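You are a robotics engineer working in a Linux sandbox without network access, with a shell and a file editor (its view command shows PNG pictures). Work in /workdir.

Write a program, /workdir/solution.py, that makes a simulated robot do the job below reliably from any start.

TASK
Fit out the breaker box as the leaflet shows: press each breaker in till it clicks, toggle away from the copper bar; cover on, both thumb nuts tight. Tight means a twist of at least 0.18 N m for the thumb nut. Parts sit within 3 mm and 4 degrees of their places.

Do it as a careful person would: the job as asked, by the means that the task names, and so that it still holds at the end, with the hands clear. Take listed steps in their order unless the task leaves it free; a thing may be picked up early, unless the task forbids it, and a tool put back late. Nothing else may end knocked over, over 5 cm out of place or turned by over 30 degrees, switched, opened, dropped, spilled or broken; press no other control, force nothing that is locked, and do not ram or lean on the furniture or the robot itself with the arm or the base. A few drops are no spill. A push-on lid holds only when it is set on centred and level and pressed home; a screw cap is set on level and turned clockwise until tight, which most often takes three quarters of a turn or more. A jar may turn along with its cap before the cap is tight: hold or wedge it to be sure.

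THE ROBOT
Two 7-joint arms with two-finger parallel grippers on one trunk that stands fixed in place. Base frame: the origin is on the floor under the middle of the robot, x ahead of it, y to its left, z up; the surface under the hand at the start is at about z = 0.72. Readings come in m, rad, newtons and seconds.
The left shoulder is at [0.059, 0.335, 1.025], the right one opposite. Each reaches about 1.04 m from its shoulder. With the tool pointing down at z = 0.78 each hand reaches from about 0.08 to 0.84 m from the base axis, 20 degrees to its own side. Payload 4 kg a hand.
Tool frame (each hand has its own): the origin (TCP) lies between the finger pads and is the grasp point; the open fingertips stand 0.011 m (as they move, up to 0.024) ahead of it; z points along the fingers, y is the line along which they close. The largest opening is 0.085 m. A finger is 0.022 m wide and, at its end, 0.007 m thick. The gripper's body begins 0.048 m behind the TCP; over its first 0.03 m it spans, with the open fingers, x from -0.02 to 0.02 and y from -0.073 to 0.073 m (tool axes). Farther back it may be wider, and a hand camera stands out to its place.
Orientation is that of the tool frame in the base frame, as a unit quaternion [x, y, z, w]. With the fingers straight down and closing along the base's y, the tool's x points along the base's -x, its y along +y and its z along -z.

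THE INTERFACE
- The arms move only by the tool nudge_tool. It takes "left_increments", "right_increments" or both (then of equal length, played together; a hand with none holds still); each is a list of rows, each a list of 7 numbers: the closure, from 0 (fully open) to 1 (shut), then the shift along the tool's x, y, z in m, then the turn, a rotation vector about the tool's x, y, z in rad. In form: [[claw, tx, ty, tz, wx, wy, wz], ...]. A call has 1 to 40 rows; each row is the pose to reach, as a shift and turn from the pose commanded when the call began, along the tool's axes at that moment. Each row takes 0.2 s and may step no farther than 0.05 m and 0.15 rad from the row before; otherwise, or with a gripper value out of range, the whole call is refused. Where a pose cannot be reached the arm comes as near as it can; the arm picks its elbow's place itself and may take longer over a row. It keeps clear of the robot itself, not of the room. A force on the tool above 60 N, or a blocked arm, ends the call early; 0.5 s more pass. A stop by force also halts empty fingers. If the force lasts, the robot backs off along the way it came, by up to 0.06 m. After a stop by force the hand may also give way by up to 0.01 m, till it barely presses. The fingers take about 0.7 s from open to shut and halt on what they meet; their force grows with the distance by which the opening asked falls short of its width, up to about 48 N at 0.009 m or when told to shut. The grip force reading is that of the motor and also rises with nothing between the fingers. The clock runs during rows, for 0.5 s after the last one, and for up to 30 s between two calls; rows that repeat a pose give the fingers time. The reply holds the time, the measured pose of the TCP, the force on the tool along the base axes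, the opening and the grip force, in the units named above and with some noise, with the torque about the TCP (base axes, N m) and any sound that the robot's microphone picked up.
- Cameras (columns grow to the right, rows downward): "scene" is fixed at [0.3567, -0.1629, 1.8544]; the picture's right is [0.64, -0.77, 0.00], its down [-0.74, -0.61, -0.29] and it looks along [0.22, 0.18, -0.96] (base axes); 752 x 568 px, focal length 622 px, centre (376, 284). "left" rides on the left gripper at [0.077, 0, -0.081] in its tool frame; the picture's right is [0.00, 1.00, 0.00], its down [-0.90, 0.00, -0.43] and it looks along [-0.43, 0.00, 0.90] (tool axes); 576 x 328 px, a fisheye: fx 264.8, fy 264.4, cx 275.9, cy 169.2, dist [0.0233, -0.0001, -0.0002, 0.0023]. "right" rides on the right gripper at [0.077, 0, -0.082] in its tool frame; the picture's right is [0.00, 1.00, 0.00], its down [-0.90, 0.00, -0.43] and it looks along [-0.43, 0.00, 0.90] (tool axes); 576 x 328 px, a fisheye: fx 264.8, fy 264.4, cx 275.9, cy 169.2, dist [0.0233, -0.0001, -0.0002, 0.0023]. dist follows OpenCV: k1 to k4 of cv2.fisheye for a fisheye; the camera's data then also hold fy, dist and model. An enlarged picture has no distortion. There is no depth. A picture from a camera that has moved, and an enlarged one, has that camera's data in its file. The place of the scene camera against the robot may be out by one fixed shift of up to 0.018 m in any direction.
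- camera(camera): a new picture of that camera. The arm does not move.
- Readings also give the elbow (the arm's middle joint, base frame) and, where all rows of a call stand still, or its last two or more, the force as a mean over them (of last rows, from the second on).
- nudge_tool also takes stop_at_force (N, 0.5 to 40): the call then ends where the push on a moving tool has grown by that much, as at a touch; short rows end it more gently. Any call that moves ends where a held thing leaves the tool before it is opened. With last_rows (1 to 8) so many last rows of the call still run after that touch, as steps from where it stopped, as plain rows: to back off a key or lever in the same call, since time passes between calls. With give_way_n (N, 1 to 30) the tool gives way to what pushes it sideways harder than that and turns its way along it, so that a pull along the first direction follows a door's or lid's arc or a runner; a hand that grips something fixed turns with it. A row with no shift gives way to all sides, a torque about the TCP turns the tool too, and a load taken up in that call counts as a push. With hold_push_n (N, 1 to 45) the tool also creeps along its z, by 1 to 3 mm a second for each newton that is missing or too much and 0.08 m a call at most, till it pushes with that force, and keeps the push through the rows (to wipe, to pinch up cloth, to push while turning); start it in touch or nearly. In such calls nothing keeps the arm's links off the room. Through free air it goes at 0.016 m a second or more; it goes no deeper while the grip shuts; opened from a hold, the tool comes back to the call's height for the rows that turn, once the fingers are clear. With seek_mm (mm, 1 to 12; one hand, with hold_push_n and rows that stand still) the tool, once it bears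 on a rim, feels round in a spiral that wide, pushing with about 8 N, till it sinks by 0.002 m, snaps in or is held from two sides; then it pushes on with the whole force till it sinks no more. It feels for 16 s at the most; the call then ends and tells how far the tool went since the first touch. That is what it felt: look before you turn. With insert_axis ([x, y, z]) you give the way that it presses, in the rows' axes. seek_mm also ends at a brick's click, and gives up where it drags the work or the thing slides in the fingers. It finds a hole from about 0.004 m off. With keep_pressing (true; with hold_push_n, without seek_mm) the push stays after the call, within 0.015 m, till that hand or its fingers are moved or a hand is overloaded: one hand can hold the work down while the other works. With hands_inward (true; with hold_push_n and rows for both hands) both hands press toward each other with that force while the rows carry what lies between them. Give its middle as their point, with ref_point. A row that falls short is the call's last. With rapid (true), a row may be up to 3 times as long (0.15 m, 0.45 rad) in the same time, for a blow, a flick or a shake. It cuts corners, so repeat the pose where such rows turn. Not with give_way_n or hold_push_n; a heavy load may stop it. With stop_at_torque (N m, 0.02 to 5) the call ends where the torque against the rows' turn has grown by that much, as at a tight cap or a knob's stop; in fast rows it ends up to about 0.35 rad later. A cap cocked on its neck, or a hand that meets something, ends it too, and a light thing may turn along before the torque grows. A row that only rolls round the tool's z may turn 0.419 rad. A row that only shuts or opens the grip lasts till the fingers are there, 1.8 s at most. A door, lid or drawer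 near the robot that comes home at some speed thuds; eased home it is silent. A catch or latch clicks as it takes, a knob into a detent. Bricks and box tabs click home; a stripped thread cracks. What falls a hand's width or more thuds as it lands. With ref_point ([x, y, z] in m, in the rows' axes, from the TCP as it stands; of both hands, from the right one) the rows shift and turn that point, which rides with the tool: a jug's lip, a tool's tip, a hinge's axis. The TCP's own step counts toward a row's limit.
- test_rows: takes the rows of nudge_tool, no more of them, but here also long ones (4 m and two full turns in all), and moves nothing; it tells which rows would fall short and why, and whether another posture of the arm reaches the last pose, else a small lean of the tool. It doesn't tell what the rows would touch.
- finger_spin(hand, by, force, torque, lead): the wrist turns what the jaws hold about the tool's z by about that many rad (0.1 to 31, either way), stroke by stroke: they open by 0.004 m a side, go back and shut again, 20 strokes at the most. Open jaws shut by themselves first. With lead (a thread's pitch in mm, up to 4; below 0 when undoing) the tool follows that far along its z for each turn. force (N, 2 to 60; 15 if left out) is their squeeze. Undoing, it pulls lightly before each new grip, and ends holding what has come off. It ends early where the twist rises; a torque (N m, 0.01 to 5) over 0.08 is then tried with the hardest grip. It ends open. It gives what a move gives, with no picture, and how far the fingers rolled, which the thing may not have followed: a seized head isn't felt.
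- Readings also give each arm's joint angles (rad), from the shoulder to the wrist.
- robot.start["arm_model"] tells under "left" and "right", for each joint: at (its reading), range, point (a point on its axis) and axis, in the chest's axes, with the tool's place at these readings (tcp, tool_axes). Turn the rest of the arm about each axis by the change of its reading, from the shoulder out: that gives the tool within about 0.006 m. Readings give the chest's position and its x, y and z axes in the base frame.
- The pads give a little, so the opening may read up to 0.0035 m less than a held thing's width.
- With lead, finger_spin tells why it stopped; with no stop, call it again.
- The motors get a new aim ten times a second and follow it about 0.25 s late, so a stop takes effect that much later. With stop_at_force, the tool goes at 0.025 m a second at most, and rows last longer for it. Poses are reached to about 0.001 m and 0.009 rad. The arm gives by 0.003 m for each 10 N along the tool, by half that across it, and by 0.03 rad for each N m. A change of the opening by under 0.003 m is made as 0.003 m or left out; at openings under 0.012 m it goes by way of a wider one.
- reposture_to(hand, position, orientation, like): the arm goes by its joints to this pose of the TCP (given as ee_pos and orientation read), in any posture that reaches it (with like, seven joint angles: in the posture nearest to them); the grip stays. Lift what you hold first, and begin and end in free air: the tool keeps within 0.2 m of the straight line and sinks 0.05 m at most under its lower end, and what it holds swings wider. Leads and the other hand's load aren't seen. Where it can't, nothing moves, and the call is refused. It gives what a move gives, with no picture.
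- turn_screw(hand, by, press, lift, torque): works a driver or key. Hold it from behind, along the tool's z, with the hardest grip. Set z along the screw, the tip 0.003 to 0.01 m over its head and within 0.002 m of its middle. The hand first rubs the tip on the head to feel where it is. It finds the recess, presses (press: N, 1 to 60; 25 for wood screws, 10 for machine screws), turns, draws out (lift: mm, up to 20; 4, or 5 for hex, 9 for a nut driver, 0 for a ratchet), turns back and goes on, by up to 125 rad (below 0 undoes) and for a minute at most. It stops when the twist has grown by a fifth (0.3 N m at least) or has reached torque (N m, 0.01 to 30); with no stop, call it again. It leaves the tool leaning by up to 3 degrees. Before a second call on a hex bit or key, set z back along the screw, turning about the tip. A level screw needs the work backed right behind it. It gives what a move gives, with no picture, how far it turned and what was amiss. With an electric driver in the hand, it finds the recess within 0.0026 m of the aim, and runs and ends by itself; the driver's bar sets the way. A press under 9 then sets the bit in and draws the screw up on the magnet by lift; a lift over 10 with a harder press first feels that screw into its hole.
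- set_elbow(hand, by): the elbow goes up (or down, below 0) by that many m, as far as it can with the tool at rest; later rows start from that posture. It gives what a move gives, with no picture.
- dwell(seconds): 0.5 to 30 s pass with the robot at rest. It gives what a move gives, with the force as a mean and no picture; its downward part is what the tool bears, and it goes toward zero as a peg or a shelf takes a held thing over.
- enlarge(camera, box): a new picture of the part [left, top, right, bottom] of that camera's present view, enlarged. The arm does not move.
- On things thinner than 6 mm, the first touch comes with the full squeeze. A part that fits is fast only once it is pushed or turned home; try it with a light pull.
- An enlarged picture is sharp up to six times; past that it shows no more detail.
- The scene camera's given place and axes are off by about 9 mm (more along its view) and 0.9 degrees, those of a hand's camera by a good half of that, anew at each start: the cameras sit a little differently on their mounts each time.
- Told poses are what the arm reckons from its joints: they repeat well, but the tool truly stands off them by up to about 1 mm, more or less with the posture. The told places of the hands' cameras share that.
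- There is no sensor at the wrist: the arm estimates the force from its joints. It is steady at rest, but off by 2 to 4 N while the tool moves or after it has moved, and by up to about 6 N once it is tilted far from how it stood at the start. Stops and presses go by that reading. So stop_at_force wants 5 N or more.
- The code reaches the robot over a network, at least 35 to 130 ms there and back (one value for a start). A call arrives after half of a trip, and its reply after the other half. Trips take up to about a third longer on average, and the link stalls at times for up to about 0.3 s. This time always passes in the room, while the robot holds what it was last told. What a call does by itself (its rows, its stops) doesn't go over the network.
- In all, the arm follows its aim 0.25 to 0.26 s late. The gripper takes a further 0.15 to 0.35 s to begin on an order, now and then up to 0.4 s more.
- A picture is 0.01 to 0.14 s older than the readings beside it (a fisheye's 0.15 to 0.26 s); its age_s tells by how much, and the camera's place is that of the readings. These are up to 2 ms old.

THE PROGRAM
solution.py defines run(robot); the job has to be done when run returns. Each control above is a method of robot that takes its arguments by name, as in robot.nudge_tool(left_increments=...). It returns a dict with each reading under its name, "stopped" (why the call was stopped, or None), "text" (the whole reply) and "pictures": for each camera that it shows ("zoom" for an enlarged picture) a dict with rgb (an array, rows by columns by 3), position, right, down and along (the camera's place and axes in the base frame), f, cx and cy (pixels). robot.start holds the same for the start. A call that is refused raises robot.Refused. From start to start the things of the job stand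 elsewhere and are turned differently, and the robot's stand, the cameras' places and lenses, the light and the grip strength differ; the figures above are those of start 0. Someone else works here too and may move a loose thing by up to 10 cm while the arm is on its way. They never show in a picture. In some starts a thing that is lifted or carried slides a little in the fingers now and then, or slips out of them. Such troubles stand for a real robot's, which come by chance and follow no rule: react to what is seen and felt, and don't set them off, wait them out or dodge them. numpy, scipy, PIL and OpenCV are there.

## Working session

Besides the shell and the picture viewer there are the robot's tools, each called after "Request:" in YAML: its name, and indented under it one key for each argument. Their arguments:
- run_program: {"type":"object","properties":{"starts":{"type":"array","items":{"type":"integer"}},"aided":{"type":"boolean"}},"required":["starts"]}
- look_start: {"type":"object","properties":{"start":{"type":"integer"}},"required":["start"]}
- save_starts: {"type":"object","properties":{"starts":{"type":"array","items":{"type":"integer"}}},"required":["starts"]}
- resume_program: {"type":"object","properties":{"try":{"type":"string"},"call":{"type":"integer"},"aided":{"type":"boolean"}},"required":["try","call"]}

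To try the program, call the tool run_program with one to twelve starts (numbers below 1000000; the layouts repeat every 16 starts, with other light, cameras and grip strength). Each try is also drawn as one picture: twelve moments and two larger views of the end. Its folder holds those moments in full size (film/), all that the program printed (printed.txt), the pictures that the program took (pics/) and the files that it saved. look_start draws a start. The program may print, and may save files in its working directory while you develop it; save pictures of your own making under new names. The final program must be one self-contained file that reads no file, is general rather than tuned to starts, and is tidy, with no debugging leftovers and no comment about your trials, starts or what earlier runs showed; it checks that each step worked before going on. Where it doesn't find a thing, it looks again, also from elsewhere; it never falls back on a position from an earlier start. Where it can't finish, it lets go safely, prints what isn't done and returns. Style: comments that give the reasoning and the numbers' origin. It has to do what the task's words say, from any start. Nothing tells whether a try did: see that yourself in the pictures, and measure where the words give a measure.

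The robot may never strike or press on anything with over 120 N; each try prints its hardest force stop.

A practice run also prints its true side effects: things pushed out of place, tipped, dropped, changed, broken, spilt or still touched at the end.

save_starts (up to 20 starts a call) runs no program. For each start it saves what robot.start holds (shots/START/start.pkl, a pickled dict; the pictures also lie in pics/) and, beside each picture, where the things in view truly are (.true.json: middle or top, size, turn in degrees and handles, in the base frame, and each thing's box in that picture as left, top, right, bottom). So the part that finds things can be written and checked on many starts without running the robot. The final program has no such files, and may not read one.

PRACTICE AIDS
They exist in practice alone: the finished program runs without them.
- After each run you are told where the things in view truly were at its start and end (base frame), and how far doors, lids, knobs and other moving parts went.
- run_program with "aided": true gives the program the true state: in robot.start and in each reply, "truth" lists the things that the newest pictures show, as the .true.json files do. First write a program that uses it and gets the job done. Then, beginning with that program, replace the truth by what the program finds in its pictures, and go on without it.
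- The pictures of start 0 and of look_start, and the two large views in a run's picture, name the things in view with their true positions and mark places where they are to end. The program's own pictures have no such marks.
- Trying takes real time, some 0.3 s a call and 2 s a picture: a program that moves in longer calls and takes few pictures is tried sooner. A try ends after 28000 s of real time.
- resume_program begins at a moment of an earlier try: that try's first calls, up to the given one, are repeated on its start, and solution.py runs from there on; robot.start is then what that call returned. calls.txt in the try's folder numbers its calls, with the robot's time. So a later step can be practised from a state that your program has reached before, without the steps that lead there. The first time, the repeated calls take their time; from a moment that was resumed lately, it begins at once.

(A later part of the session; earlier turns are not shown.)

```bash
cd /workdir && cat src/p3_arm.py src/p4_plan.py
```

```text
# ---------------------------------------------------------------------------- the arms

OPEN = 0.085
# Elbow up, wrist bent downward. The arms mirror each other, so both take these angles.
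EASY_POSTURE = np.array([0.0, 0.8, -0.3, 1.3, 0.1, 1.1, 0.0])
# Planned postures keep off the joints' ends, and off the stretched elbow and wrist. Nor do
# they bend the wrist upward, as the way there leads through the stretched one.
JOINT_LOW = np.array([-2.0, 0.05, -2.0, 0.22, -1.5, 0.35, -2.85])
JOINT_HIGH = np.array([2.0, 1.60, 2.0, 2.35, 1.5, 1.92, 2.85])


class Kinematics:
    """The arm model of robot.start, for many postures at once."""

    def __init__(self, model, chest):
        self.at = np.array(model["at"])
        self.points = apply(chest, model["point"])
        self.axes = unit(np.array(model["axis"]) @ chest[:3, :3].T)
        self.tool = chest @ pose(model["tcp"], np.array(model["tool_axes"]).T)
        self.cross = np.array([np.cross(np.eye(3), axis) for axis in self.axes])

    def forward(self, joints):
        """Tool poses, with a point and the direction of each joint's axis."""
        count = len(joints)
        rotation, offset = np.tile(np.eye(3), (count, 1, 1)), np.zeros((count, 3))
        points, axes = np.empty((count, 7, 3)), np.empty((count, 7, 3))
        for j, cross in enumerate(self.cross):
            points[:, j] = rotation @ self.points[j] + offset
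            axes[:, j] = rotation @ self.axes[j]
            angle = (joints[:, j] - self.at[j])[:, None, None]
            rotation = rotation @ (np.eye(3) + np.sin(angle) * cross
                                   + (1 - np.cos(angle)) * (cross @ cross))
            offset = points[:, j] - rotation @ self.points[j]
        chain = np.tile(np.eye(4), (count, 1, 1))
        chain[:, :3, :3], chain[:, :3, 3] = rotation, offset
        return chain @ self.tool, points, axes

    def solve(self, targets, any_roll=False):
        """Postures for the tool poses, and what each costs (infinite: out of reach)."""
        targets = np.asarray(targets)
        joints = np.tile(EASY_POSTURE, (len(targets), 1))
        for step in range(45):
            tools, points, axes = self.forward(joints)
            # The last joint only rolls the tool, so it is set outright.
            relative = tools[:, :3, :3].transpose(0, 2, 1) @ targets[:, :3, :3]
            roll = np.arctan2(relative[:, 1, 0] - relative[:, 0, 1],
                              relative[:, 0, 0] + relative[:, 1, 1])
            miss = np.concatenate([targets[:, :3, 3] - tools[:, :3, 3],
                                   0.3 * (targets[:, :3, 2] - tools[:, :3, 2])], axis=1)
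            if step == 44:
                break
            axes, points = axes[:, :6], points[:, :6]
            jacobian = np.concatenate([np.cross(axes, tools[:, None, :3, 3] - points),
                                       0.3 * np.cross(axes, tools[:, None, :3, 2])], axis=2)
            ease = (0.15 if step < 30 else 0.0) * (EASY_POSTURE - joints)[:, :6]
            normal = jacobian @ jacobian.transpose(0, 2, 1) + 3e-4 * np.eye(6)
            left = miss - np.einsum("nji,nj->ni", jacobian, ease)
            change = ease + np.linalg.solve(normal, jacobian @ left[:, :, None])[:, :, 0]
            change *= np.minimum(1, 0.4 / np.maximum(np.abs(change).max(1, keepdims=True), 1e-9))
            joints[:, :6] = np.clip(joints[:, :6] + change, JOINT_LOW[:6], JOINT_HIGH[:6])
        joints[:, 6] = roll * np.sign(np.sum(axes[:, 6] * tools[:, :3, 2], axis=1))
        reached = ((np.linalg.norm(miss, axis=1) < 1.0 * MM)
                   & (any_roll | (np.abs(joints[:, 6]) < JOINT_HIGH[6]))
                   & (points[:, 3, 2] > 1.0)            # the elbow well over the table
                   & (points[:, 5, 0] > 0.22))          # the wrist clear of the trunk
        room = np.minimum(joints - JOINT_LOW, JOINT_HIGH - joints)
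        cost = (np.maximum(0.4 - room, 0).sum(axis=1) * 2
                + 0.15 * np.sum((joints - EASY_POSTURE)[:, :6] ** 2, axis=1))
        return joints, np.where(reached, cost, np.inf)


class Hand:
    """One arm with its gripper and camera. It keeps track of the commanded pose."""

    def __init__(self, robot, name, readings):
        self.robot, self.name, self.readings = robot, name, readings
        self.side = 1 if name == "left" else -1
        chest = pose(readings["chest position"], np.array(readings["chest axes"]).T)
        self.kinematics = Kinematics(robot.start["arm_model"][name], chest)
        self.commanded = self.tool
        self.opening = OPEN
        self.load = None                   # the thing held
        self.grasp = None                  # how it was taken
        self.hold = np.eye(4)              # its pose in the tool frame
        self.clicked = False               # whether a click was heard since this was reset
        self.lens = inverse(self.tool) @ told_camera(robot.start["pictures"][name])
        self.mount = np.eye(4)             # the camera's true pose within its told one
        self.balance = np.ones(3, np.float32)
        self.first_view = View(robot.start["pictures"][name], self)

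    def read(self, key):
        return self.readings[f"{self.name}_{key}"]

    @property
    def tool(self):
        return pose(self.read("ee_pos"), Rotation.from_quat(self.read("orientation")).as_matrix())

    def call(self, control, **arguments):
        try:
            reply = getattr(self.robot, control)(**arguments)
        except self.robot.Refused as refusal:
            raise Trouble(f"{control} was refused: {refusal}") from refusal
        self.readings.update({k: v for k, v in reply.items() if k != "pictures"})
        self.clicked |= "snap" in str(reply.get("heard"))
        return reply

    def look(self, point=None, radius=1.0):
        """An enlarged picture of what lies within the radius of a point, or of all ahead."""
        fisheye = self.first_view
        local = (0, 0, 1) if point is None else apply(inverse(self.tool @ self.lens @ self.mount), point)
        half = np.clip(fisheye.focal[0] * np.arctan2(radius, np.linalg.norm(local)), 30, 160)
        centre = np.clip(fisheye.pixels(np.array(local, float)), half, fisheye.size - half)
        box = [int(value) for value in (*(centre - half), *(centre + half))]
        return View(self.call("enlarge", camera=self.name, box=box)["pictures"]["zoom"], self)

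    def rows(self, poses, stride=0.045):
        """Rows through the poses, within 0.05 m and 0.15 rad of each other."""
        origin, rows, last = inverse(self.commanded), [], np.zeros(6)
        for target in poses:
            vector = to_vector(origin @ target)
            step = vector - last
            count = int(max(np.linalg.norm(step[:3]) / stride, np.linalg.norm(step[3:]) / 0.14)) + 1
            rows += [[1 - self.opening / OPEN, *(last + step * k / count).tolist()]
                     for k in range(1, count + 1)]
            last = vector
        return rows

    def play(self, poses, settle=0, stride=0.045, **options):
        """Goes through the poses, in as many calls as it takes, till a call is stopped."""
        poses = list(poses) + [poses[-1]] * settle
        while poses:
            count = 1                      # a rotation vector flips at pi: stay under that
            while (count < len(poses) and gap(self.commanded, poses[count])[1] < 2.4
                   and len(self.rows(poses[:count + 1], stride)) <= 40):
                count += 1
            reply = self.call("nudge_tool", **options,
                              **{f"{self.name}_increments": self.rows(poses[:count], stride)})
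            self.commanded, poses = poses[count - 1], poses[count:]
            if reply["stopped"] or not self.is_at(self.commanded, 6 * MM, 3 * DEG):
                self.commanded = self.tool
                break
        return reply

    def is_at(self, target, distance=2.5 * MM, angle=1.5 * DEG):
        return np.all(np.less(gap(target, self.tool), (distance, angle)))

    def set_opening(self, opening):
        """Opens or shuts the fingers where the hand is, and tells their true opening."""
        self.opening = float(np.clip(opening, 0.0, OPEN))
        self.play([self.commanded], settle=2)
        return self.read("grip_width")


# ---------------------------------------------------------------------------- planning

class Terrain:
    """The heights of all that stands on the table, in cells of 2 mm."""

    CELL, CORNER, SIZE = 2 * MM, np.array([0.1, -0.9]), (550, 900)
    MARGINS = (1, 3, 6)                    # cells by which the things are taken to be wider

    def __init__(self, things, table):
        self.heights = np.full(self.SIZE, table, np.float32)
        for thing in things:
            for hull in thing.shape.hulls:
                corners = self.cells(apply(thing.pose, hull.points))
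                area = tuple(slice(along.min(), along.max() + 1) for along in corners)
                ground = np.moveaxis(np.mgrid[area], 0, -1) * self.CELL + self.CORNER
                planes = hull.equations @ inverse(thing.pose)
                rise = np.where(np.abs(planes[:, 2]) < 1e-6, 1e-6, planes[:, 2])
                levels = -(ground @ planes[:, :2].T + planes[:, 3]) / rise
                top, bottom = levels[..., rise > 0].min(axis=-1), levels[..., rise < 0].max(axis=-1)
                self.heights[area] = np.maximum(self.heights[area], np.where(top >= bottom, top, 0))
        self.widened = [cv2.dilate(self.heights, cv2.getStructuringElement(cv2.MORPH_ELLIPSE, (2 * m + 1,) * 2))
                        for m in self.MARGINS]

    def cells(self, points):
        index = np.rint((points[..., :2] - self.CORNER) / self.CELL).astype(np.int32)
        return tuple(np.clip(index[..., k], 0, self.SIZE[k] - 1) for k in (0, 1))

    def headroom(self, poses, points):
        """For each margin and pose, how far the lowest of the points stays over the terrain."""
        result = np.empty((len(self.MARGINS), len(poses)))
        for k, place in enumerate(poses):
            world = apply(place, points)
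            cells = self.cells(world)
            result[:, k] = [np.min(world[:, 2] - heights[cells]) for heights in self.widened]
        return result


@lru_cache(maxsize=None)
def hand_points(*openings):
    """Points all over the hand, at each of these openings in mm."""
    return np.vstack([gripper_shape(round(opening)).skin for opening in openings] + [WRIST.skin])


class Grasp:
    """A way to hold a thing: its fingertips' middle in mm, their direction, and the closing axis."""

    def __init__(self, tip, forward, closing, width, cost, play=7.0, final=False):
        forward, closing = np.array(forward, float), np.array(closing, float)
        self.tool = pose(np.array(tip) * MM - fingertip(width * MM) * forward,
                         np.array([np.cross(closing, forward), closing, forward]).T)
        self.width, self.opening = width, min(width + 2 * play, OPEN / MM)
        self.cost, self.final = cost, final


def leaning(angle, toward):
    """The way that fingers point which come from above, but lean toward a level direction."""
    return -np.sin(angle * DEG) * np.array(toward) - np.cos(angle * DEG) * np.array([0, 0, 1])


def breaker_grasps(slots):
    """A pad is 22 mm wide, and its corners stay 2.5 mm off the shoulders and off the table."""
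    half, grasps = slots * PITCH / 2, []
    for flip in (1, -1):
        along = (0, flip, 0)
        # Only the nose, taken straight from above, leaves room for the neighbours in the box.
        grasps += [Grasp((0, 0, SHOULDER + 2), (0, 0, -1), along, 40, 0.0, final=True)]
        for side in (1, -1):
            for angle in (35, 45, 55, 70, 90, 110, 125):
                sin, cos = np.sin(angle * DEG), abs(np.cos(angle * DEG))
                x = side * max(2.5 - half + 11 * cos, -9 * sin)
                forward = leaning(angle, (side, 0, 0))
                grasps += [Grasp((x, 0, 30 + 8 * forward[2]), forward, along, 74, 0.3)]
                if angle <= 90:
                    grasps += [Grasp((x, 0, SHOULDER + 2.5 + 11 * sin), forward, along, 40, 0.5)]
            # From a shoulder to the base or the notch, where both of its ends are blocked.
            for (end, low), lean in product(((-34, 0.0), (35, 8.5)), (-25, 0, 25)):
                sin, cos = np.sin(lean * DEG), np.cos(lean * DEG)
                if lean * end >= 0:
                    grasps += [Grasp((side * max(2.5 - half + 11 * abs(sin), -9), end, (SHOULDER + low) / 2),
                                     (-side * cos, -sin, 0), (0, 0, flip), SHOULDER - low, 1.5)]
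        # Across its thickness, for one that stands on an end or on its head.
        for angle in range(-135, 181, 45):
            forward = leaning(angle, (0, 1, 0))
            grasps += [Grasp((0, 0, 32) - 2 * forward, forward, (flip, 0, 0), 2 * half, 1.0)]
    return grasps


def nut_grasps():
    """Across the knurled disc, which lies 6 to 17 mm over the hub's end."""
    grasps = []
    for yaw in np.arange(12) * 30 * DEG:
        toward, closing = np.array([np.cos(yaw), np.sin(yaw), 0]), (-np.sin(yaw), np.cos(yaw), 0)
        grasps += [Grasp((0, 0, 7.5), (0, 0, -1), closing, 26, 0.0, final=True)]
        for angle, sign in product((20, 35, 45, 55, 90, 125, 145, 180), (1, -1)):
            forward = leaning(angle, toward)
            height = 11 if angle >= 90 else max(7.5, 2.5 + 11 * np.sin(angle * DEG))
            grasps += [Grasp((0, 0, height) - 2.5 * np.sin(angle * DEG) * toward, forward,
                             sign * np.array(closing), 26, 0.5)]
    return grasps


GRASPS = {kind: breaker_grasps(kind.slots) for kind in ROW}
GRASPS[NUT_KIND] = nut_grasps()
GRASPS[COVER_KIND] = [Grasp((0, side * HANDLE_Y, PLATE + 3), (0, 0, -1), (0, flip, 0), 12, 0.0, 10, True)
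                      for side, flip in product((1, -1), repeat=2)]

ENTRY = shift(z=-25 * MM)                  # the last stretch to a grasp runs along the fingers
HOVER = shift(z=55 * MM)                   # and the one before it straight down


def grasp_costs(hands, terrain, tools, points, free=False):
    """What it costs each hand to come to each tool pose; infinite where it can't.

    With free, the room at these poses is known to be enough and isn't checked.
    """
    costs = np.full((len(hands), len(tools)), np.inf)
    index = np.flatnonzero(tools[:, 2, 2] < -np.cos(63 * DEG))
    crowding = np.zeros(len(tools))
    for stage in () if free else (np.eye(4), shift(z=-12 * MM), ENTRY):
        room = terrain.headroom(tools[index] @ stage, points)
        tight = (room[1] < 0.5 * MM) * 1.5 + (room[2] < 0) * 0.4 + (room[0] < 1.5 * MM) * 0.5
        crowding[index] = np.maximum(crowding[index], tight)
        index = index[room[0] > 0.3 * MM]
    if len(index):
        for k, hand in enumerate(hands):
            low = hand.kinematics.solve(tools[index])[1]
            high = hand.kinematics.solve(HOVER @ tools[index] @ ENTRY)[1]
            costs[k, index] = np.maximum(low, high) + crowding[index]
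    return costs


class Plan:
    """The cheapest ways to get a thing to its goal, by way of resting places if need be.

    places[0] is the goal. value[p] is what it costs to go on from place p, and
    onward[h, g] what it costs once hand h holds the thing by grasp g.
    """

    REGRASP = 4.0                          # the cost of setting a thing down and taking it anew

    def __init__(self, hands, terrain, kind, goal, rests):
        self.hands, self.grasps = hands, GRASPS[kind]
        self.places = np.array([goal, *rests])
        costs = np.concatenate([self.costs(terrain, self.places[:1], goal=True),
                                self.costs(terrain, self.places[1:])], axis=2)
        self.value = np.r_[0, np.full(len(rests), np.inf)]
        for _ in range(4):
            self.onward = np.min(costs + self.value, axis=2)
            self.value[1:] = self.REGRASP + np.min(costs + self.onward[:, :, None], axis=(0, 1))[1:]

    def costs(self, terrain, places, goal=False):
        """By hand, grasp and place."""
        costs = np.full((len(self.hands), len(self.grasps), len(places)), np.inf)
        for size in {(grasp.width, grasp.opening) for grasp in self.grasps}:
            group = [k for k, grasp in enumerate(self.grasps)
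                     if (grasp.width, grasp.opening) == size and (grasp.final or not goal)]
            if group:
                tools = np.concatenate([places @ self.grasps[k].tool for k in group])
                found = grasp_costs(self.hands, terrain, tools, hand_points(*size), goal)
                costs[:, group] = found.reshape(len(self.hands), len(group), len(places))
        return costs + np.array([grasp.cost for grasp in self.grasps])[:, None] / 2


def ways_to(hand, end):
    """Ways from the hand's pose to another, the plainest first."""
    def lean(tool):
        return turn(*swing((0, 0, -1), tool[:3, 2]))

    start = hand.commanded
    first, last = (heading(inverse(lean(tool)) @ tool @ FINGERS_DOWN) for tool in (start, end))
    least = (last - first + np.pi) % (2 * np.pi) - np.pi
    # Straight or bent toward the middle of the arm's reach, and either way round the upright.
    for bend, yaw in product((0, 0.5, 1), (least, least - np.copysign(2 * np.pi, least))):
        count = int(max(gap(start, end)[0] / 0.03, (abs(yaw) + gap(lean(start), lean(end))[1]) / 0.13)) + 1
        way = []
        for share in np.linspace(0, 1, count + 1):
            blend = (1 - share) * start + share * end
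            blend[:2, 3] += bend * np.sin(np.pi * share) * ([0.48, 0.22 * hand.side] - blend[:2, 3])
            way.append(shift(*blend[:3, 3]) @ lean(blend) @ turn(z=first + share * yaw) @ FINGERS_DOWN)
        yield np.array(way)


def lifted(way, terrain, points):
    """The way raised till it passes 25 mm over everything, with slopes of 1 in 1."""
    need = way[:, 2, 3] + np.maximum(25 * MM - terrain.headroom(way, points)[-1], 0)
    steps = np.arange(len(way))
    raised = way.copy()
    raised[:, 2, 3] = np.max(need - 0.025 * np.maximum(np.abs(steps - steps[:, None]) - 1, 0), axis=1)
    return raised


def can_follow(hand, way):
    """Whether the arm reaches all of a way, and its last joint gets round without meeting its end."""
    joints, costs = hand.kinematics.solve(way, any_roll=True)
    roll, now = np.unwrap(joints[:, 6]), hand.read("joint angles")[6]
    roll += 2 * np.pi * np.round((now - roll[0]) / (2 * np.pi))
    limit = max(JOINT_HIGH[6], abs(roll[0])) + 0.1
    return (np.isfinite(costs[2:-2]).all() and np.abs(np.diff(roll)).max() < 1
            and np.abs(roll).max() < limit and abs(roll[-1]) < np.pi)
```

```bash
cd /workdir && cat src/p5_bench.py
```

```text
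# ---------------------------------------------------------------------------- the bench

# How far a thing may be off where it was last seen, and where it is taken to lie flat.
SLIGHT = [3 * MM] * 3 + [4 * DEG] * 3
FLAT = [3 * MM, 3 * MM, 1 * MM, 0.05 * DEG, 0.05 * DEG, 3 * DEG]
ON_STUD = [1.5 * MM, 1.5 * MM, 4 * MM, 0.05 * DEG, 0.05 * DEG, 0.05 * DEG]
SHOVED = [15 * MM, 15 * MM, 0.02 * MM, 0.01 * DEG, 0.01 * DEG, 10 * DEG]
FINE = (5, 4, 3, 2, 1.5, 1, 1)
REACH = (0.2, -0.75), (0.95, 0.75)         # no hand gets at what lies beyond these corners


class Bench:
    """What is known of the things on the table, and the moves and looks that keep it true."""

    def __init__(self, robot):
        readings = {key: value for key, value in robot.start.items() if key != "pictures"}
        self.hands = [Hand(robot, name, readings) for name in ("left", "right")]
        self.table = 0.72                  # as told, till the box has been measured
        self.box = self.board = None
        self.fixed, self.loose = [], []
        self.wanted = [*ROW, COVER_KIND, NUT_KIND, NUT_KIND]
        self.overlooked = 0                # how many parts the last full search did not find
        self.doubt = 0                     # how often the latest trouble has come before
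        self.chance = np.random.default_rng(0)

    def doubted(self, costs):
        """When a trouble repeats itself, chance gets a say, so that another way is tried."""
        return costs + self.chance.uniform(0, 0.6 * self.doubt, np.shape(costs))

    def things(self, but=None):
        return [thing for thing in self.fixed + self.loose if thing is not but]

    def screens(self, but=None):
        """The things that may hide another."""
        held = [hand.load for hand in self.hands if hand.load]
        return [thing for thing in self.things() + held if thing not in (but, self.board)]

    def terrain(self, but=None):
        return Terrain(self.things(but), self.table)

    # ------------------------------------------------------------------ moving

    @staticmethod
    def berth(hand):
        """Where a hand waits, out of the other's way."""
        return shift(0.38, 0.47 * hand.side, 1.02) @ turn(z=hand.side * np.pi / 2) @ FINGERS_DOWN

    def travel(self, hand, target):
        for other in self.hands:
            if other is not hand and gap(other.tool, self.berth(other))[0] > 0.03:
                self.move(other, self.berth(other))
        self.move(hand, target)

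    def move(self, hand, target):
        """Takes a hand over everything to a pose in free air."""
        for attempt in range(3):
            way = self.way(hand, target)
            if way is not None:
                if way[0, 2, 3] > hand.commanded[2, 3] + 8 * MM:
                    hand.play([way[0]])    # a call of its own, so that the corner isn't cut
                reply = hand.play([*way[1:], target], settle=1, stride=0.035 if hand.load else 0.045)
                self.mind_load(hand, reply)
                if not reply["stopped"] and not hand.is_at(target):
                    hand.commanded = hand.tool
                    hand.play([target], settle=1)
                if hand.is_at(target):
                    return
            if attempt < 2:
                self.unwind(hand)
        raise Trouble(f"the {hand.name} hand does not get to {target[:3, 3].round(2)}")

    def way(self, hand, target):
        if hand.is_at(target, 15 * MM, 10 * DEG):
            return np.array([hand.commanded, target])
        terrain, points = self.terrain(), hand_points(round(hand.read("grip_width") / MM), OPEN / MM)
        if hand.load:
            points = np.vstack([points, apply(hand.hold, hand.load.shape.skin)])
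        ways = (lifted(way, terrain, points) for way in ways_to(hand, target))
        return next((way for way in ways if can_follow(hand, way)), None)

    def unwind(self, hand):
        """Brings an arm back to an easy posture, high over the near side of the table."""
        high = shift(z=max(1.0 - hand.tool[2, 3], 0)) @ hand.tool
        hand.commanded = hand.tool
        hand.play([high])
        high[:2, 3] = 0.45, 0.3 * hand.side
        hand.play([high])
        target = pose((0.45, 0.3 * hand.side, 1.05), self.berth(hand)[:3, :3])
        reply = hand.call("reposture_to", hand=hand.name, position=target[:3, 3].tolist(),
                          orientation=Rotation.from_matrix(target[:3, :3]).as_quat().tolist(),
                          like=hand.kinematics.solve([target])[0][0].tolist())
        hand.commanded = hand.tool
        self.mind_load(hand, reply)

    def mind_load(self, hand, reply):
        """Keeps the held thing's pose up to date, and notices when the fingers have lost their grip."""
        thing = hand.load
        if thing:
            thing.pose = hand.tool @ hand.hold
            if ("left the tool" in (reply["stopped"] or "")
                    or hand.read("grip_width") < (hand.grasp.width - 6) * MM):
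                if hand.set_opening(0) < 2 * MM:
                    hand.load = None
                raise Trouble(f"the {thing.kind.name} slipped in the {hand.name} hand", thing.middle)

    # ------------------------------------------------------------------ looking

    def look_at(self, point, distance, radius=1.0, hands=None, earlier=(), slant=0.0):
        """Takes a picture of a point from a pose that is easy to get to.

        The line of sight slants from the upright by about the given angle, and differs
        from those of the earlier views. The point lies 10 degrees over the camera's axis,
        well clear of the fingers.
        """
        sight, terrain, options = np.array([0, -np.sin(10 * DEG), np.cos(10 * DEG)]), self.terrain(), []
        for hand in hands or [hand for hand in self.hands if not hand.load]:
            ahead = apply(hand.lens, distance * sight)
            tools = np.array([shift(*point) @ turn(z=yaw) @ FINGERS_DOWN @ turn(roll * DEG, pitch * DEG) @ shift(*-ahead)
                              for yaw in np.arange(12) * 30 * DEG
                              for roll, pitch in product((-25, -12, 0, 12, 25), (-15, 0, 15))])
            lines = (tools @ hand.lens)[:, :3, :3] @ sight
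            costs = hand.kinematics.solve(tools)[1] + 4 * np.abs(np.arccos(-lines[:, 2].clip(-1, 1)) - slant)
            costs += [2 * length + 0.4 * angle for length, angle in (gap(hand.commanded, tool) for tool in tools)]
            for view in earlier:
                costs += 6 * ramp(lines @ unit(point - view.camera[:3, 3]), np.cos(35 * DEG), 1)
            costs[terrain.headroom(tools, hand_points(OPEN / MM))[-1] < 15 * MM] = np.inf
            costs = self.doubted(costs)
            options.append((costs.min(), hand, tools[costs.argmin()]))
        cost, hand, tool = min(options, key=lambda option: option[0])
        if not np.isfinite(cost):
            return []
        hand.opening = OPEN
        self.travel(hand, tool)
        return [hand.look(point, radius)]

    def find_box(self):
        """Finds the box, and sets both cameras right by it."""
        for hand in self.hands:
            if hand.read("grip_width") < OPEN - 1 * MM:
                hand.set_opening(OPEN)
            views, trials = [hand.look()], []
            for x, y in product((-6 * MM, 0, 6 * MM), repeat=2):
                hand.mount = shift(x, y)
                trials.append((calibrate(hand, views, None, (6, 6, 4, 2, 1, 1), [1] * 6)[1], hand.mount))
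            hand.mount = max(trials, key=lambda trial: trial[0])[1]
        views = [hand.first_view for hand in self.hands]
        for y in (None, 0.0, 0.25, -0.25, 0.45, -0.45):
            if y is not None:
                views = self.look_at(np.array([0.58, y, self.table]), 0.36)
            found = find(BOX_KIND, views, (0.6, 0), (0.3, 0.6), self.table + 12 * MM) if views else []
            if found and found[0][0] > 0.5:
                break
        else:
            raise Trouble("the box is nowhere to be seen")
        self.box = found[0][1]
        self.fixed = [self.box]
        self.box.pose[2, 3] = np.mean([self.tune_camera(hand) for hand in self.hands[::-1]])
        self.table = self.box.pose[2, 3] - 12 * MM

    def tune_camera(self, hand):
        """Looks at the box with the hand turned three ways, for the camera's mount and colour cast.

        Gives the height of the box's base.
        """
        for _ in range(3):
            views = []
            for yaw in hand.side * np.array([0, 80, 150]) * DEG:
                # Drawn toward the hand's own side, the nearest of these poses that it reaches.
                centre = turn(z=yaw)[:3, 0] * -0.02 + self.box.middle * [1, 1, 0] + [0, 0, self.table + 0.24]
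                tools = [shift(*centre + back * np.array([-1, 0.6 * hand.side, 0])) @ turn(z=yaw) @ FINGERS_DOWN
                         for back in np.arange(0, 0.16, 0.02)]
                reached = np.flatnonzero(np.isfinite(hand.kinematics.solve(tools)[1]))
                if len(reached):
                    self.travel(hand, tools[reached[0]])
                    views.append(hand.look())
            mount = hand.mount
            found = find(BOX_KIND, views[-1:], self.box.middle, (0.14, 0.14), self.box.pose[2, 3])
            start = levelled(found[0][1].pose if found else self.box.pose)
            place, support = calibrate(hand, views, start, (6, 5, 3, 2, 1.5, 1.5, 1.5),
                                       [0.01, 0.01, 0.01, 1e-5, 1e-5, 0.05])
            self.box.pose = place
            if min(fit(BOX, place, [view], FLAT, (1.5,))[1] for view in views) > 0.6:
                break
            hand.mount = mount             # the views disagree: the box may have been moved between them
        else:
            raise Trouble(f"the {hand.name} camera's pictures of the box don't agree")
        # The box's tabs are a neutral grey.
        tabs = apply(place, lattice((-142, -120, 120, 142), (-9, 9), (BOX_TOP,)))
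        grey = np.median(np.vstack([view.sample(view.rgb, view.project(tabs))[view.shows(tabs)]
                                    for view in views]), axis=0)
        hand.balance = np.float32(grey.mean() / grey)
        return place[2, 3]

    def sweep(self, again=0):
        """Pictures of the whole board and the table round it; with again, from other sides."""
        frame, views = (self.board or self.box).pose, []
        for along in np.arange(0.45, -0.5, -0.13) * (1 if self.hands[1].tool[1, 3] > -0.3 else -1):
            for across in ((0.03,), (-0.12, 0.14), (0.14, -0.12))[min(again, 2)]:
                point = apply(frame, (along, across, 0))
                hand = self.hands[int(point[1] < 0)]
                views += self.look_at(point, 0.33 - 0.03 * again, hands=[hand], slant=15 * DEG * (again > 1))
        return views

    def find_fixtures(self, views):
        """The board and the leaflet, looked for first where they are in the kit."""
        for shape, offset in ((BOARD, (40, 45, -12)), (LEAFLET, (40, 210, -12))):
            best, guess = (0, None), self.box.pose @ shift(*np.array(offset) * MM)
            for x, y in sorted(product(np.arange(-4, 5) * 0.03, repeat=2), key=np.linalg.norm):
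                place, support = fit(shape, guess @ shift(x, y), views, [0.02, 0.02, 1e-4, 1e-4, 1e-4, 0.03],
                                     (18, 10, 5, 3, 2), self.screens())
                best = max(best, (support, place), key=lambda pair: pair[0])
                if support > 0.4:
                    break
            self.fixed.append(Thing(None, best[1], shape))
            self.board = self.board or self.fixed[-1]

    def missing(self, *kinds):
        """How many parts of these kinds, or of any, are still to go in and not known."""
        known = [thing.kind for thing in self.loose + [hand.load for hand in self.hands if hand.load]]
        return sum(self.wanted.count(kind) - known.count(kind) for kind in kinds or set(self.wanted))

    def look_round(self, point, distance, radius=1.0, count=2):
        """Pictures of a point from several sides."""
        views = []
        for _ in range(count):
            views += self.look_at(point, distance, radius, earlier=views, slant=20 * DEG * bool(views))
        return views

    def take_stock(self, near=None):
        """Makes sure that every part is known: looks round a point, then over all the table."""
        if near is not None:
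            point = np.r_[near[:2], self.table + 0.02]
            views = self.look_round(point, 0.3)
            self.update(views)
            if self.missing() > self.overlooked:
                views += self.look_at(point, 0.28, earlier=views, slant=20 * DEG)
                self.update(views, fallen=True)
        for again in range(3):
            if self.missing() <= self.overlooked:
                return
            views = self.sweep(again)
            if self.board is None:
                self.find_fixtures(views)
            self.update(views, fallen=again == 2)
        self.overlooked = self.missing()

    def update(self, views, fallen=False):
        """Checks the known things against the views, and looks in them for those missing.

        What may have fallen is also looked for aslant, on another part and on the box.
        """
        if not views:
            return
        self.check_box(views)
        for thing in list(self.loose):
            if self.in_sight(thing, views) and not self.confirm(thing, views):
                self.loose.remove(thing)
        eyes = np.array([view.camera[:2, 3] for view in views])
        low, high = np.clip([eyes.min(axis=0) - 0.3, eyes.max(axis=0) + 0.3], *REACH)
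        for kind in dict.fromkeys(self.wanted):
            searches = [(20 if kind is COVER_KIND else 7, False), (80, False), (30, False), (12, True), (60, True)]
            for height, aslant in searches if fallen else searches[:1]:
                if self.missing(kind):
                    for _, thing in find(kind, views, (low + high) / 2, (high - low) / 2, self.table + height * MM,
                                         self.screens(), self.missing(kind), aslant):
                        self.loose.append(thing)
                        self.confirm(thing, views)

    def in_sight(self, thing, views):
        corners = apply(thing.pose, thing.shape.corners)
        return any(view.shows(corners, self.screens(thing)).mean() > 0.7 for view in views)

    def confirm(self, thing, views):
        """Fits a thing anew, if it is still about where it was."""
        kind, others = thing.kind, self.screens(thing)
        views = best_views(views, thing.middle, others)
        value, place = merit(kind, thing.pose, views, SLIGHT, FINE, others)
        # A nut looks much the same either way up, so it is always held against the other ways.
        if value < 0.8 or kind is NUT_KIND:
            low = apply(thing.pose, thing.shape.corners)[:, 2].min()
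            rivals = find(kind, views, thing.middle, [thing.shape.radius + 20 * MM] * 2, low, others)
            for rival_value, rival in ([merit(kind, thing.pose, views, ROUGH, (9, 6, 4, 2.5, 1.5, 1), others)]
                                       + [merit(kind, rival.pose, views, SLIGHT, FINE, others) for _, rival in rivals]):
                if rival_value > value + 0.04:
                    value, place = rival_value, rival
        if value < SURE:
            return False
        # One view tells little of height and tilt. So what may lie flat on the table or on
        # the board is taken to do so, unless that fits worse.
        for rest in kind.rests:
            level = turn(*swing(place[:3, :3] @ rest[2, :3], (0, 0, 1)))
            if gap(level, np.eye(4))[1] < 8 * DEG:
                flat = moved(place, to_vector(level), thing.shape.middle)
                low = apply(flat, thing.shape.corners)[:, 2].min()
                floor = min((self.table, self.table + 12 * MM), key=lambda z: abs(z - low))
                flat = shift(z=(floor - low) * (abs(floor - low) < 4.5 * MM)) @ flat
                flat_value, flat = merit(kind, flat, views, FLAT, (3, 2, 1.5, 1), others)
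                place = flat if flat_value > value - 0.04 else place
        thing.pose = place
        return True

    def check_box(self, views):
        """Fits the box anew where the views show enough of it, and tells whether they do."""
        box, others = self.box, self.screens(self.box)
        views = sorted(views, key=lambda view: -len(view.visible_edges(box.shape, box.pose, others)))[:3]
        if not views or len(views[0].visible_edges(box.shape, box.pose, others)) < 60:
            return False
        for x, y in sorted(product(np.arange(-7, 8) * 0.015, repeat=2), key=np.linalg.norm):
            reaches = (12, 8, 5, 3, 2, 1.5) if x or y else (4, 3, 2, 1.5, 1)
            place, support = fit(box.shape, box.pose @ shift(x, y), views, SHOVED, reaches, others)
            if support > (0.7 if x or y else 0.55):
                break
        else:
            return False
        # The rim's two edges lie 2.7 mm apart, and a fit may take the one for the other.
        for x, y in ((2.7, 0), (-2.7, 0), (0, 2.7), (0, -2.7)):
            other = fit(box.shape, place @ shift(x * MM, y * MM), views, SHOVED, (1.5, 1, 1), others)
            place, support = max((place, support), other, key=lambda pair: pair[1])
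        box.pose = levelled(place)
        return True
```

```bash
cd /workdir && cat src/p6_job.py
```

```text
# ---------------------------------------------------------------------------- handling

class Handler(Bench):
    """Picks things up, turns them round by way of the table, and sets them down."""

    def __init__(self, robot):
        super().__init__(robot)
        self.failed = {}                   # grasps that went wrong, by thing

    def free_spots(self, kind):
        """Spots on the bare table in front of the board, the nearest to the robot's middle first."""
        terrain = self.terrain()
        along, across = kind.shape.radius + 10 * MM, min(kind.shape.radius + 10 * MM, 85 * MM)
        around = block(np.linspace(-along, along, 25), np.linspace(-across, across, 15), (0,))
        frames = [self.board.pose @ shift(x, -0.255) for x in np.arange(-7, 8) * 0.06]
        return sorted((frame[:3, 3] for frame in frames
                       if terrain.heights[terrain.cells(apply(frame, around))].max() < self.table + 1 * MM),
                      key=lambda spot: abs(spot[1]))[:6:2]

    def resting_places(self, kind):
        """Poses at those spots: upright, or on a side from which it can be stood up."""
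        rests = [kind.rests[0], kind.rests[2]] if kind is NUT_KIND else kind.rests[:3]
        yaws = heading(self.board.pose) + np.arange(0, 360, 180 if kind is COVER_KIND else 45) * DEG
        return np.array([shift(spot[0], spot[1], self.table) @ turn(z=yaw)
                         @ shift(*-apply(rest, kind.shape.middle)[:2]) @ rest
                         for spot, rest, yaw in product(self.free_spots(kind), rests, yaws)]).reshape(-1, 4, 4)

    def fetch(self, kind, seat, lift):
        """Gets a part into a hand, held as it goes in, and that high over its seat in the box."""
        for _ in range(12):
            goal = self.box.pose @ seat
            plan = Plan(self.hands, self.terrain(), kind, goal, self.resting_places(kind))
            hand = self.pick_best(plan, kind)
            for _ in range(4):
                if hand is None or not self.held_right(hand, goal):
                    break
                self.travel(hand, shift(z=lift) @ goal @ inverse(hand.hold))
                self.aim(hand)
                before, goal = goal, self.box.pose @ seat
                if self.held_right(hand, goal) and gap(before, goal)[0] < 8 * MM:
                    return hand
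            if hand:
                self.set_aside(hand, plan.places[1:], plan.value[1:])
        raise Trouble(f"the {kind.name} would not be held the right way")

    def pick_best(self, plan, kind):
        """Picks up the part of a kind that is easiest to get to the plan's goal. Gives the hand."""
        options = []
        for thing in self.loose:
            if thing.kind is kind:
                self.straighten(thing)
                costs = self.doubted(plan.costs(self.terrain(thing), thing.pose[None])[:, :, 0] + plan.onward)
                for hand, grasp in self.failed.get(thing, []):
                    costs[self.hands.index(hand), plan.grasps.index(grasp)] += 3
                h, g = np.unravel_index(costs.argmin(), costs.shape)
                options.append((costs.min(), self.hands[h], thing, plan.grasps[g]))
        if not options:
            self.overlooked = 0
            raise Trouble(f"no {kind.name} is to be seen")
        cost, hand, thing, grasp = min(options, key=lambda option: option[0])
        if not np.isfinite(cost):
            return self.make_room(thing)
        return hand if self.pick(hand, thing, grasp) else None

    def straighten(self, thing):
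        """Of the poses that look alike, takes the one that the grasps are made for."""
        if thing.kind is COVER_KIND and thing.pose[:3, 0] @ self.box.pose[:3, 0] < 0:
            thing.pose = thing.pose @ turn(z=np.pi)
        if thing.kind is NUT_KIND and abs(thing.pose[2, 2]) < 0.99:
            thing.pose = thing.pose @ turn(z=np.arctan2(thing.pose[2, 1], thing.pose[2, 0]))

    def make_room(self, blocked):
        """Sets aside the nearest neighbour that can be taken."""
        for thing in sorted(self.loose, key=lambda thing: np.linalg.norm(thing.middle - blocked.middle)):
            if thing is not blocked and np.linalg.norm(thing.middle - blocked.middle) < thing.shape.radius + 0.1:
                places = self.resting_places(thing.kind)
                plan = Plan(self.hands, self.terrain(), thing.kind, self.box.pose, places)
                costs = (plan.costs(self.terrain(thing), thing.pose[None])[:, :, 0]
                         + plan.costs(self.terrain(), places).min(axis=2, initial=np.inf))
                if np.isfinite(costs.min()):
                    h, g = np.unravel_index(costs.argmin(), costs.shape)
                    if self.pick(self.hands[h], thing, plan.grasps[g]):
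                        self.set_aside(self.hands[h], places, 0)
                    return
        self.loose.remove(blocked)         # it may not be what it seemed, and is looked for anew
        raise Trouble(f"no hand gets at the {blocked.kind.name}", blocked.middle)

    def pick(self, hand, thing, grasp):
        """Takes a thing, unless a last look shows that it isn't where the plan had it."""
        planned, hand.opening = thing.pose, OPEN
        failed = self.failed.setdefault(thing, [])
        failed.append((hand, grasp))       # till it has worked
        self.travel(hand, HOVER @ planned @ grasp.tool @ ENTRY)
        view = hand.look(thing.middle, thing.shape.radius + 25 * MM)
        if not self.confirm(thing, [view]):
            self.loose.remove(thing)
            self.take_stock(thing.middle)
            return False
        if thing.kind is NUT_KIND:         # any turn about its axis looks the same
            thing.pose = thing.pose @ turn(z=heading(inverse(thing.pose) @ planned))
        if np.any(np.greater(gap(planned, thing.pose), (5 * MM, 6 * DEG))):
            failed.pop()
            return False
        tool = thing.pose @ grasp.tool
        hand.commanded, hand.opening = view.tool, grasp.opening * MM
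        hand.play([shift(z=30 * MM) @ tool @ ENTRY], settle=3)
        hand.play([tool @ ENTRY, tool], settle=1, stop_at_force=8)
        if not hand.is_at(tool):
            hand.play([tool @ ENTRY])
            raise Trouble(f"the fingers met something on their way to the {thing.kind.name}", thing.middle)
        width = hand.set_opening(0)
        if abs(width - grasp.width * MM) > 4 * MM:
            hand.set_opening(grasp.opening * MM)
            hand.play([tool @ ENTRY])
            raise Trouble(f"the grip on the {thing.kind.name} is {width / MM:.0f} mm wide", thing.middle)
        del self.failed[thing]
        self.loose.remove(thing)
        hand.load, hand.hold, hand.grasp = thing, inverse(grasp.tool), grasp
        self.lift(hand, 35 * MM)
        self.check_hold(hand)
        return True

    def lift(self, hand, height):
        """Goes straight up. What turns out to be caught is let go rather than torn at."""
        target = shift(z=height) @ hand.commanded
        self.mind_load(hand, hand.play([target], settle=1, stop_at_force=20))
        if hand.load and hand.tool[2, 3] < target[2, 3] - 8 * MM:
            thing = hand.load
            self.let_go(hand)
            raise Trouble(f"the {thing.kind.name} is caught on something", thing.middle)

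    def check_hold(self, hand, view=None):
        """Measures how the held thing sits in the fingers; it may have slid or swung between the pads.

        Tells whether the picture showed that.
        """
        thing = hand.load
        view = view or hand.look(apply(hand.tool @ hand.hold, thing.shape.middle), thing.shape.radius + 20 * MM)
        leeway = [4 * MM, 0.3 * MM, 4 * MM, (3 if thing.kind is COVER_KIND else 0.4) * DEG, 8 * DEG, 0.4 * DEG]
        pads, others = shift(z=fingertip(hand.grasp.width * MM) - 8 * MM), self.screens(thing)
        due = len(view.visible_edges(thing.shape, view.tool @ inverse(hand.grasp.tool), others))
        best, hold = 0.45, None            # a white breaker that mirrors the wood rates only 0.55
        for slide in sorted(product((0, -11, 11, -24, 24, -42, 42), (0, -6, 6, -12, 12), (0, 6, -6, 12)),
                            key=np.linalg.norm):
            angle, x, z = slide
            guess = view.tool @ pads @ shift(x * MM, 0, z * MM) @ turn(y=angle * DEG) @ inverse(pads) @ hand.hold
            place, support = fit(thing.shape, guess, [view], leeway, (4, 3, 2, 1, 0.7, 0.7), others, view.tool[:3, :3])
            # A pose that shows few edges is easily borne out, and the longer a slide, the rarer.
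            support *= min(len(view.visible_edges(thing.shape, place, others)) / max(due, 1), 1) ** 0.5
            support -= 0.003 * np.linalg.norm(slide)
            if support > best:
                best, hold = support, inverse(view.tool) @ place
            if best > (0.8 if any(slide) else 0.7):
                break
        if hold is not None:
            hand.hold, thing.pose = hold, view.tool @ hold
        return hold is not None

    def held_right(self, hand, goal):
        """Whether the hand holds its load as it has to go in, and reaches the goal with it."""
        slide = to_vector(hand.hold @ hand.grasp.tool)
        # The pads take 21 mm of a cover's handle, 13 of a breaker's nose and 9 of a nut.
        sideways, down, lean = {COVER_KIND: (12, 10, 10), NUT_KIND: (2, 3.5, 4)}.get(hand.load.kind, (2.5, 6, 4))
        tool = goal @ inverse(hand.hold)
        return (hand.grasp.final and abs(slide[0]) < sideways * MM and slide[2] < down * MM and abs(slide[4]) < lean * DEG
                and np.isfinite(hand.kinematics.solve([tool, HOVER @ tool])[1]).all())

    def set_aside(self, hand, places, values):
        """Sets the held thing down at the best of the places, and lets go."""
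        thing, terrain, grasp = hand.load, self.terrain(), hand.grasp
        values = self.doubted(values + np.zeros(len(places)))
        for _ in range(4):
            hold = hand.hold
            costs = values + grasp_costs([hand], terrain, places @ inverse(hold), hand_points(grasp.width, grasp.opening))[0]
            if not np.isfinite(costs.min(initial=np.inf)):
                return self.put_down(hand)
            place = places[costs.argmin()]
            self.travel(hand, shift(z=25 * MM) @ place @ inverse(hold))
            self.check_hold(hand)
            if gap(hold, hand.hold)[1] < 3 * DEG:
                break
        hand.commanded = hand.tool
        height = self.lower(hand, shift(z=-1.5 * MM) @ place)
        self.let_go(hand)
        thing.pose = place
        self.loose.append(thing)
        if height > 10 * MM:
            raise Trouble(f"the {thing.kind.name} touched down too early", thing.middle)

    def put_down(self, hand):
        """Lowers whatever the fingers hold onto the table just as it hangs, and looks how it has come to lie."""
        thing, tilt = hand.load, pose(rotation=hand.tool[:3, :3])
        tools = [shift(spot[0], spot[1], self.table + 0.13) @ turn(z=yaw * DEG) @ tilt
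                 for yaw in (0, 45, -45, 90, -90, 135, -135, 180) for spot in self.free_spots(thing.kind)]
        reached = [tool for tool in tools if np.isfinite(hand.kinematics.solve([tool, shift(z=-0.1) @ tool])[1]).all()]
        if reached:
            self.travel(hand, reached[0])
        room = self.terrain().headroom([hand.commanded], hand_points(hand.grasp.width, hand.grasp.opening))[0, 0]
        hand.play([shift(z=2 * MM - room) @ hand.commanded], settle=1, stop_at_force=6)
        where = hand.tool[:3, 3]
        self.let_go(hand)
        self.take_stock(where)

    def let_go(self, hand):
        hand.set_opening(hand.grasp.opening * MM)
        hand.load, hand.commanded = None, hand.tool
        entry = hand.commanded @ ENTRY
        hand.play([entry, entry, HOVER @ entry], stride=0.02)

    def free_hands(self):
        """Takes both hands up from the work, and sets down what they hold."""
        for hand in self.hands:
            hand.commanded = hand.tool
            if hand.load and abs(hand.read("grip_width") / MM - hand.grasp.width) > 5:
                hand.grasp = Grasp((0, 0, 0), (0, 0, -1), (0, 1, 0), round(hand.read("grip_width") / MM), 0.0)
            if hand.tool[2, 3] < self.table + 0.19:
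                self.lift(hand, self.table + 0.2 - hand.tool[2, 3])
            if hand.load and self.check_hold(hand):
                self.set_aside(hand, self.resting_places(hand.load.kind), 0)
            elif hand.load:
                self.put_down(hand)

    def aim(self, hand):
        """Measures the held part and the box in one picture, so that the arm's own errors drop out."""
        view = hand.look()
        hand.commanded = view.tool
        if not self.check_hold(hand, view):
            raise Trouble(f"the {hand.load.kind.name} does not sit in the fingers as it should")
        if not self.check_box([view]):
            raise Trouble("the box is not where it was", self.box.middle)

    def lower(self, hand, place, force=6):
        """Moves the held part to a pose till it touches, and tells how high over that it ended."""
        self.mind_load(hand, hand.play([place @ inverse(hand.hold)], settle=1, stop_at_force=force))
        return hand.load.pose[2, 3] - place[2, 3]

    @staticmethod
    def is_fast(hand):
        """Eases off, and tries the held part with a light pull.

        4 mm of the arm's give make 10 N at most, which leaves the box standing.
        """
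        hand.play([hand.commanded], settle=7, hold_push_n=1)
        hand.commanded = start = hand.tool
        hand.play([shift(z=4 * MM) @ start], settle=3)
        rise = hand.tool[2, 3] - start[2, 3]
        if rise < 1.8 * MM:
            hand.play([start], settle=2)
        return rise < 1.8 * MM


# ---------------------------------------------------------------------------- the job

class Job(Handler):
    """The steps of the leaflet."""

    def __init__(self, robot):
        super().__init__(robot)
        self.widths, self.covered, self.nuts = [], False, []       # what the box holds
        self.steps = [("finding the parts", self.prepare),
                      *((f"the {kind.name} in place {k + 1}", partial(self.fit_breaker, kind))
                        for k, kind in enumerate(ROW)),
                      ("the cover", self.put_cover_on),
                      ("the left thumb nut", partial(self.fit_nut, -1)),
                      ("the right thumb nut", partial(self.fit_nut, 1))]

    def insist(self, step):
        """Does a step; after trouble it frees the hands, looks again and starts over."""
        texts, where, self.doubt = [], None, 0
        while len(texts) < 14:
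            try:
                if texts and self.board:
                    self.free_hands()
                    self.take_stock(where)
                step()
                return True
            except (Trouble, ValueError) as trouble:           # the latter: a fit with nothing to go by
                print(f"Trouble: {trouble}.")
                where, self.doubt = getattr(trouble, "where", None), texts.count(str(trouble))
                texts.append(str(trouble))
        return False

    def finish(self):
        """Lets go of everything and takes the hands away from the work."""
        for action in (self.free_hands, self.free_hands,
                       *(partial(self.move, hand, self.berth(hand)) for hand in self.hands)):
            try:
                action()
            except Trouble as trouble:
                print(f"Trouble: {trouble}.")

    def prepare(self):
        self.find_box()
        self.take_stock()

    def note(self, kind):
        """Notes that a part has become one with the box."""
        self.wanted.remove(kind)
        self.box.shape = box_shape(self.widths, self.covered, self.nuts)

    def fit_breaker(self, kind):
        seat = shift(*slot_seat(sum(self.widths), kind.slots) * MM)
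        hand = self.fetch(kind, seat, 85 * MM)
        hand.clicked = False
        # It comes down 2.5 mm clear of its neighbour, to just over the 5.5 mm high dividers.
        clear = shift(2.5 * MM * bool(self.widths))
        if self.lower(hand, self.box.pose @ seat @ clear @ shift(z=16 * MM), 8) > 3 * MM:
            raise Trouble(f"the {kind.name} met something over its slot", self.box.middle)
        for aside in (0, 1.2, -1.2):
            self.aim(hand)
            goal = self.box.pose @ seat @ shift(aside * MM)
            if not self.held_right(hand, goal):
                raise Trouble(f"the {kind.name} has slid in the fingers")
            self.lower(hand, shift(z=10 * MM) @ goal, 10)
            # In its slot it meets the clip 2 mm over its seat; on a divider it stands 7 mm over.
            if self.lower(hand, shift(z=-1 * MM) @ goal) < 5 * MM:
                break
            self.lower(hand, shift(z=16 * MM) @ goal @ clear, 20)
        else:
            raise Trouble(f"the {kind.name} does not go down into its slot", self.box.middle)
        for push in (14, 22, 30, 38, 45):  # a push fit takes up to 45 N
            if not hand.clicked:
                hand.play([hand.commanded], settle=7, hold_push_n=push)
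        if not hand.clicked:               # the arm gives 3 mm for 10 N, so this makes it 53 N
            hand.play([shift(z=-2.5 * MM) @ hand.commanded], settle=3)
        hand.play([hand.commanded], settle=9, hold_push_n=2)
        if not hand.clicked and not self.is_fast(hand):
            raise Trouble(f"the {kind.name} did not click in", self.box.middle)
        self.widths.append(kind.slots)
        self.note(kind)
        self.let_go(hand)

    def put_cover_on(self):
        seat = shift(z=BOX_TOP * MM)
        self.check_box(self.look_at(self.box.middle, 0.28))
        hand = self.fetch(COVER_KIND, seat, 32 * MM)
        # Its holes leave the studs 1.5 mm all round. On a stud or a breaker it stands 11 mm high.
        for x, y in ((0, 0), (0, 1.5), (0, -1.5), (1.5, 0), (-1.5, 0)):
            self.lower(hand, self.box.pose @ seat @ shift(x * MM, y * MM, 16 * MM), 10)
            if self.lower(hand, self.box.pose @ seat @ shift(x * MM, y * MM, -1.5 * MM)) < 4.5 * MM:
                break
            self.lower(hand, self.box.pose @ seat @ shift(z=25 * MM), 20)
            self.aim(hand)
        else:
            raise Trouble("the cover does not go down over the studs", self.box.middle)
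        cover = hand.load
        self.let_go(hand)
        self.loose.append(cover)
        for look in (lambda: [hand.look()], lambda: self.look_round(self.box.middle, 0.28)):
            views = look()
            self.check_box(views)
            if self.confirm(cover, views) and np.all(np.less(gap(self.box.pose @ seat, cover.pose), (4 * MM, 1.5 * DEG))):
                self.loose.remove(cover)
                self.covered = True
                return self.note(COVER_KIND)
        raise Trouble("the cover does not lie flat on the box", self.box.middle)

    def fit_nut(self, side):
        seat = shift(side * STUD_X * MM, 0, NUT_SEAT * MM)
        if side not in self.nuts:
            self.start_nut(seat)
            self.nuts.append(side)
            self.note(NUT_KIND)
        self.tighten(self.find_on_stud(side, seat))
        if (inverse(self.box.pose @ seat) @ self.find_on_stud(side, seat))[2, 3] > 2.5 * MM:
            raise Trouble("the thumb nut is not down on the cover")

    def start_nut(self, seat):
        """Sets a nut on a stud and turns it till the thread has taken it."""
        top = seat @ shift(z=(STUD_TOP - NUT_SEAT) * MM)
        for nut in self.loose:             # one that was lost on the stud may be fast on it
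            place = inverse(self.box.pose @ top) @ nut.pose
            if nut.kind is NUT_KIND and np.linalg.norm(place[:2, 3]) < 3 * MM and place[2, 2] > 0.98:
                return self.loose.remove(nut)
        hand = self.fetch(NUT_KIND, top, 25 * MM)
        # The last joint is wound back far enough for a turn of 2 rad.
        back = turn(z=max(hand.read("joint angles")[6] + 2.2 - JOINT_HIGH[6], 0))
        # The thread takes a nut that is up to 2.5 mm off the stud's axis.
        for x, y in ((0, 0), (2, 0), (-2, 0), (0, 2), (0, -2)):
            self.lower(hand, self.box.pose @ top @ shift(z=18 * MM) @ back, 20)
            self.aim(hand)
            goal = self.box.pose @ top @ shift(x * MM, y * MM) @ back
            if not self.held_right(hand, goal):
                raise Trouble("the thumb nut has slid in the fingers")
            self.lower(hand, shift(z=5 * MM) @ goal, 10)
            self.lower(hand, shift(z=-6 * MM) @ goal)
            hand.play([hand.commanded], settle=5, hold_push_n=6)
            nut = hand.commanded @ hand.hold
            self.mind_load(hand, hand.play([nut @ turn(z=-angle) @ inverse(hand.hold) for angle in np.linspace(0, 2, 16)],
                                           hold_push_n=6))
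            if self.is_fast(hand):
                return self.let_go(hand)
            self.lift(hand, 12 * MM)
        raise Trouble("the thumb nut does not take the thread", hand.load.middle)

    def find_on_stud(self, side, seat):
        """The pose of a nut that was put on its stud, as seen from two sides."""
        views = self.look_round(apply(self.box.pose @ seat, NUT.middle), 0.2, 0.12)
        self.check_box(views)
        value, place = max((merit(NUT_KIND, self.box.pose @ seat @ shift(z=height * MM), views, ON_STUD, FINE, ())
                            for height in (0, THREAD / 2, THREAD)), key=lambda pair: pair[0])
        if value > SURE:
            return place
        if self.doubt:                     # not there at a second look either
            self.nuts.remove(side)
            self.wanted.append(NUT_KIND)
            self.box.shape = box_shape(self.widths, self.covered, self.nuts)
        raise Trouble("the thumb nut is not on its stud", place[:3, 3])

    def tighten(self, nut):
        """Runs the nut at a pose down its thread, and tightens it."""
        # With the tips 9 mm over the hub's end, the fingers turn over the breakers' noses.
        grasps = [grasp for grasp in GRASPS[NUT_KIND] if grasp.final]
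        tools = np.array([nut @ shift(z=1.5 * MM) @ grasp.tool for grasp in grasps])
        costs = self.doubted(grasp_costs(self.hands, None, tools, None, free=True)
                             + [[2 * gap(hand.tool, tool)[0] + 0.2 * gap(hand.tool, tool)[1] for tool in tools]
                                for hand in self.hands])
        h, g = np.unravel_index(costs.argmin(), costs.shape)
        hand, tool = self.hands[h], tools[g]
        hand.grasp, hand.opening = grasps[g], grasps[g].opening * MM
        self.travel(hand, shift(z=35 * MM) @ tool)
        view = hand.look(apply(nut, NUT.middle), 40 * MM)
        value, seen = merit(NUT_KIND, nut, [view], FLAT, FINE, ())
        hand.commanded, tool = view.tool, shift(*(seen - nut)[:2, 3]) @ tool
        if value > SURE:
            hand.play([shift(z=15 * MM) @ tool, tool], settle=1, stop_at_force=8)
        if not hand.is_at(tool):
            raise Trouble("the fingers do not get round the thumb nut")
        # 0.18 N m are asked for. The wrist's reckoning is good to 0.1, and the pads slip from 0.5.
        for _ in range(6):
            reply = hand.call("finger_spin", hand=hand.name, by=31, lead=1.0, torque=0.3)
            tight = "torque" in (reply["stopped"] or "") and reply["fingers rolled"] < 1.5
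            if tight:
                hand.call("finger_spin", hand=hand.name, by=1.5, lead=1.0, torque=0.4)
                break
        hand.commanded, hand.opening = hand.tool, hand.read("grip_width")
        self.let_go(hand)
        if not tight:
            raise Trouble("the thumb nut does not get tight")


def run(robot):
    job = Job(robot)
    while job.steps and job.insist(job.steps[0][1]):
        job.steps.pop(0)
    job.finish()
    print("Not done: " + ", ".join(name for name, _ in job.steps) if job.steps else "Done.")
```

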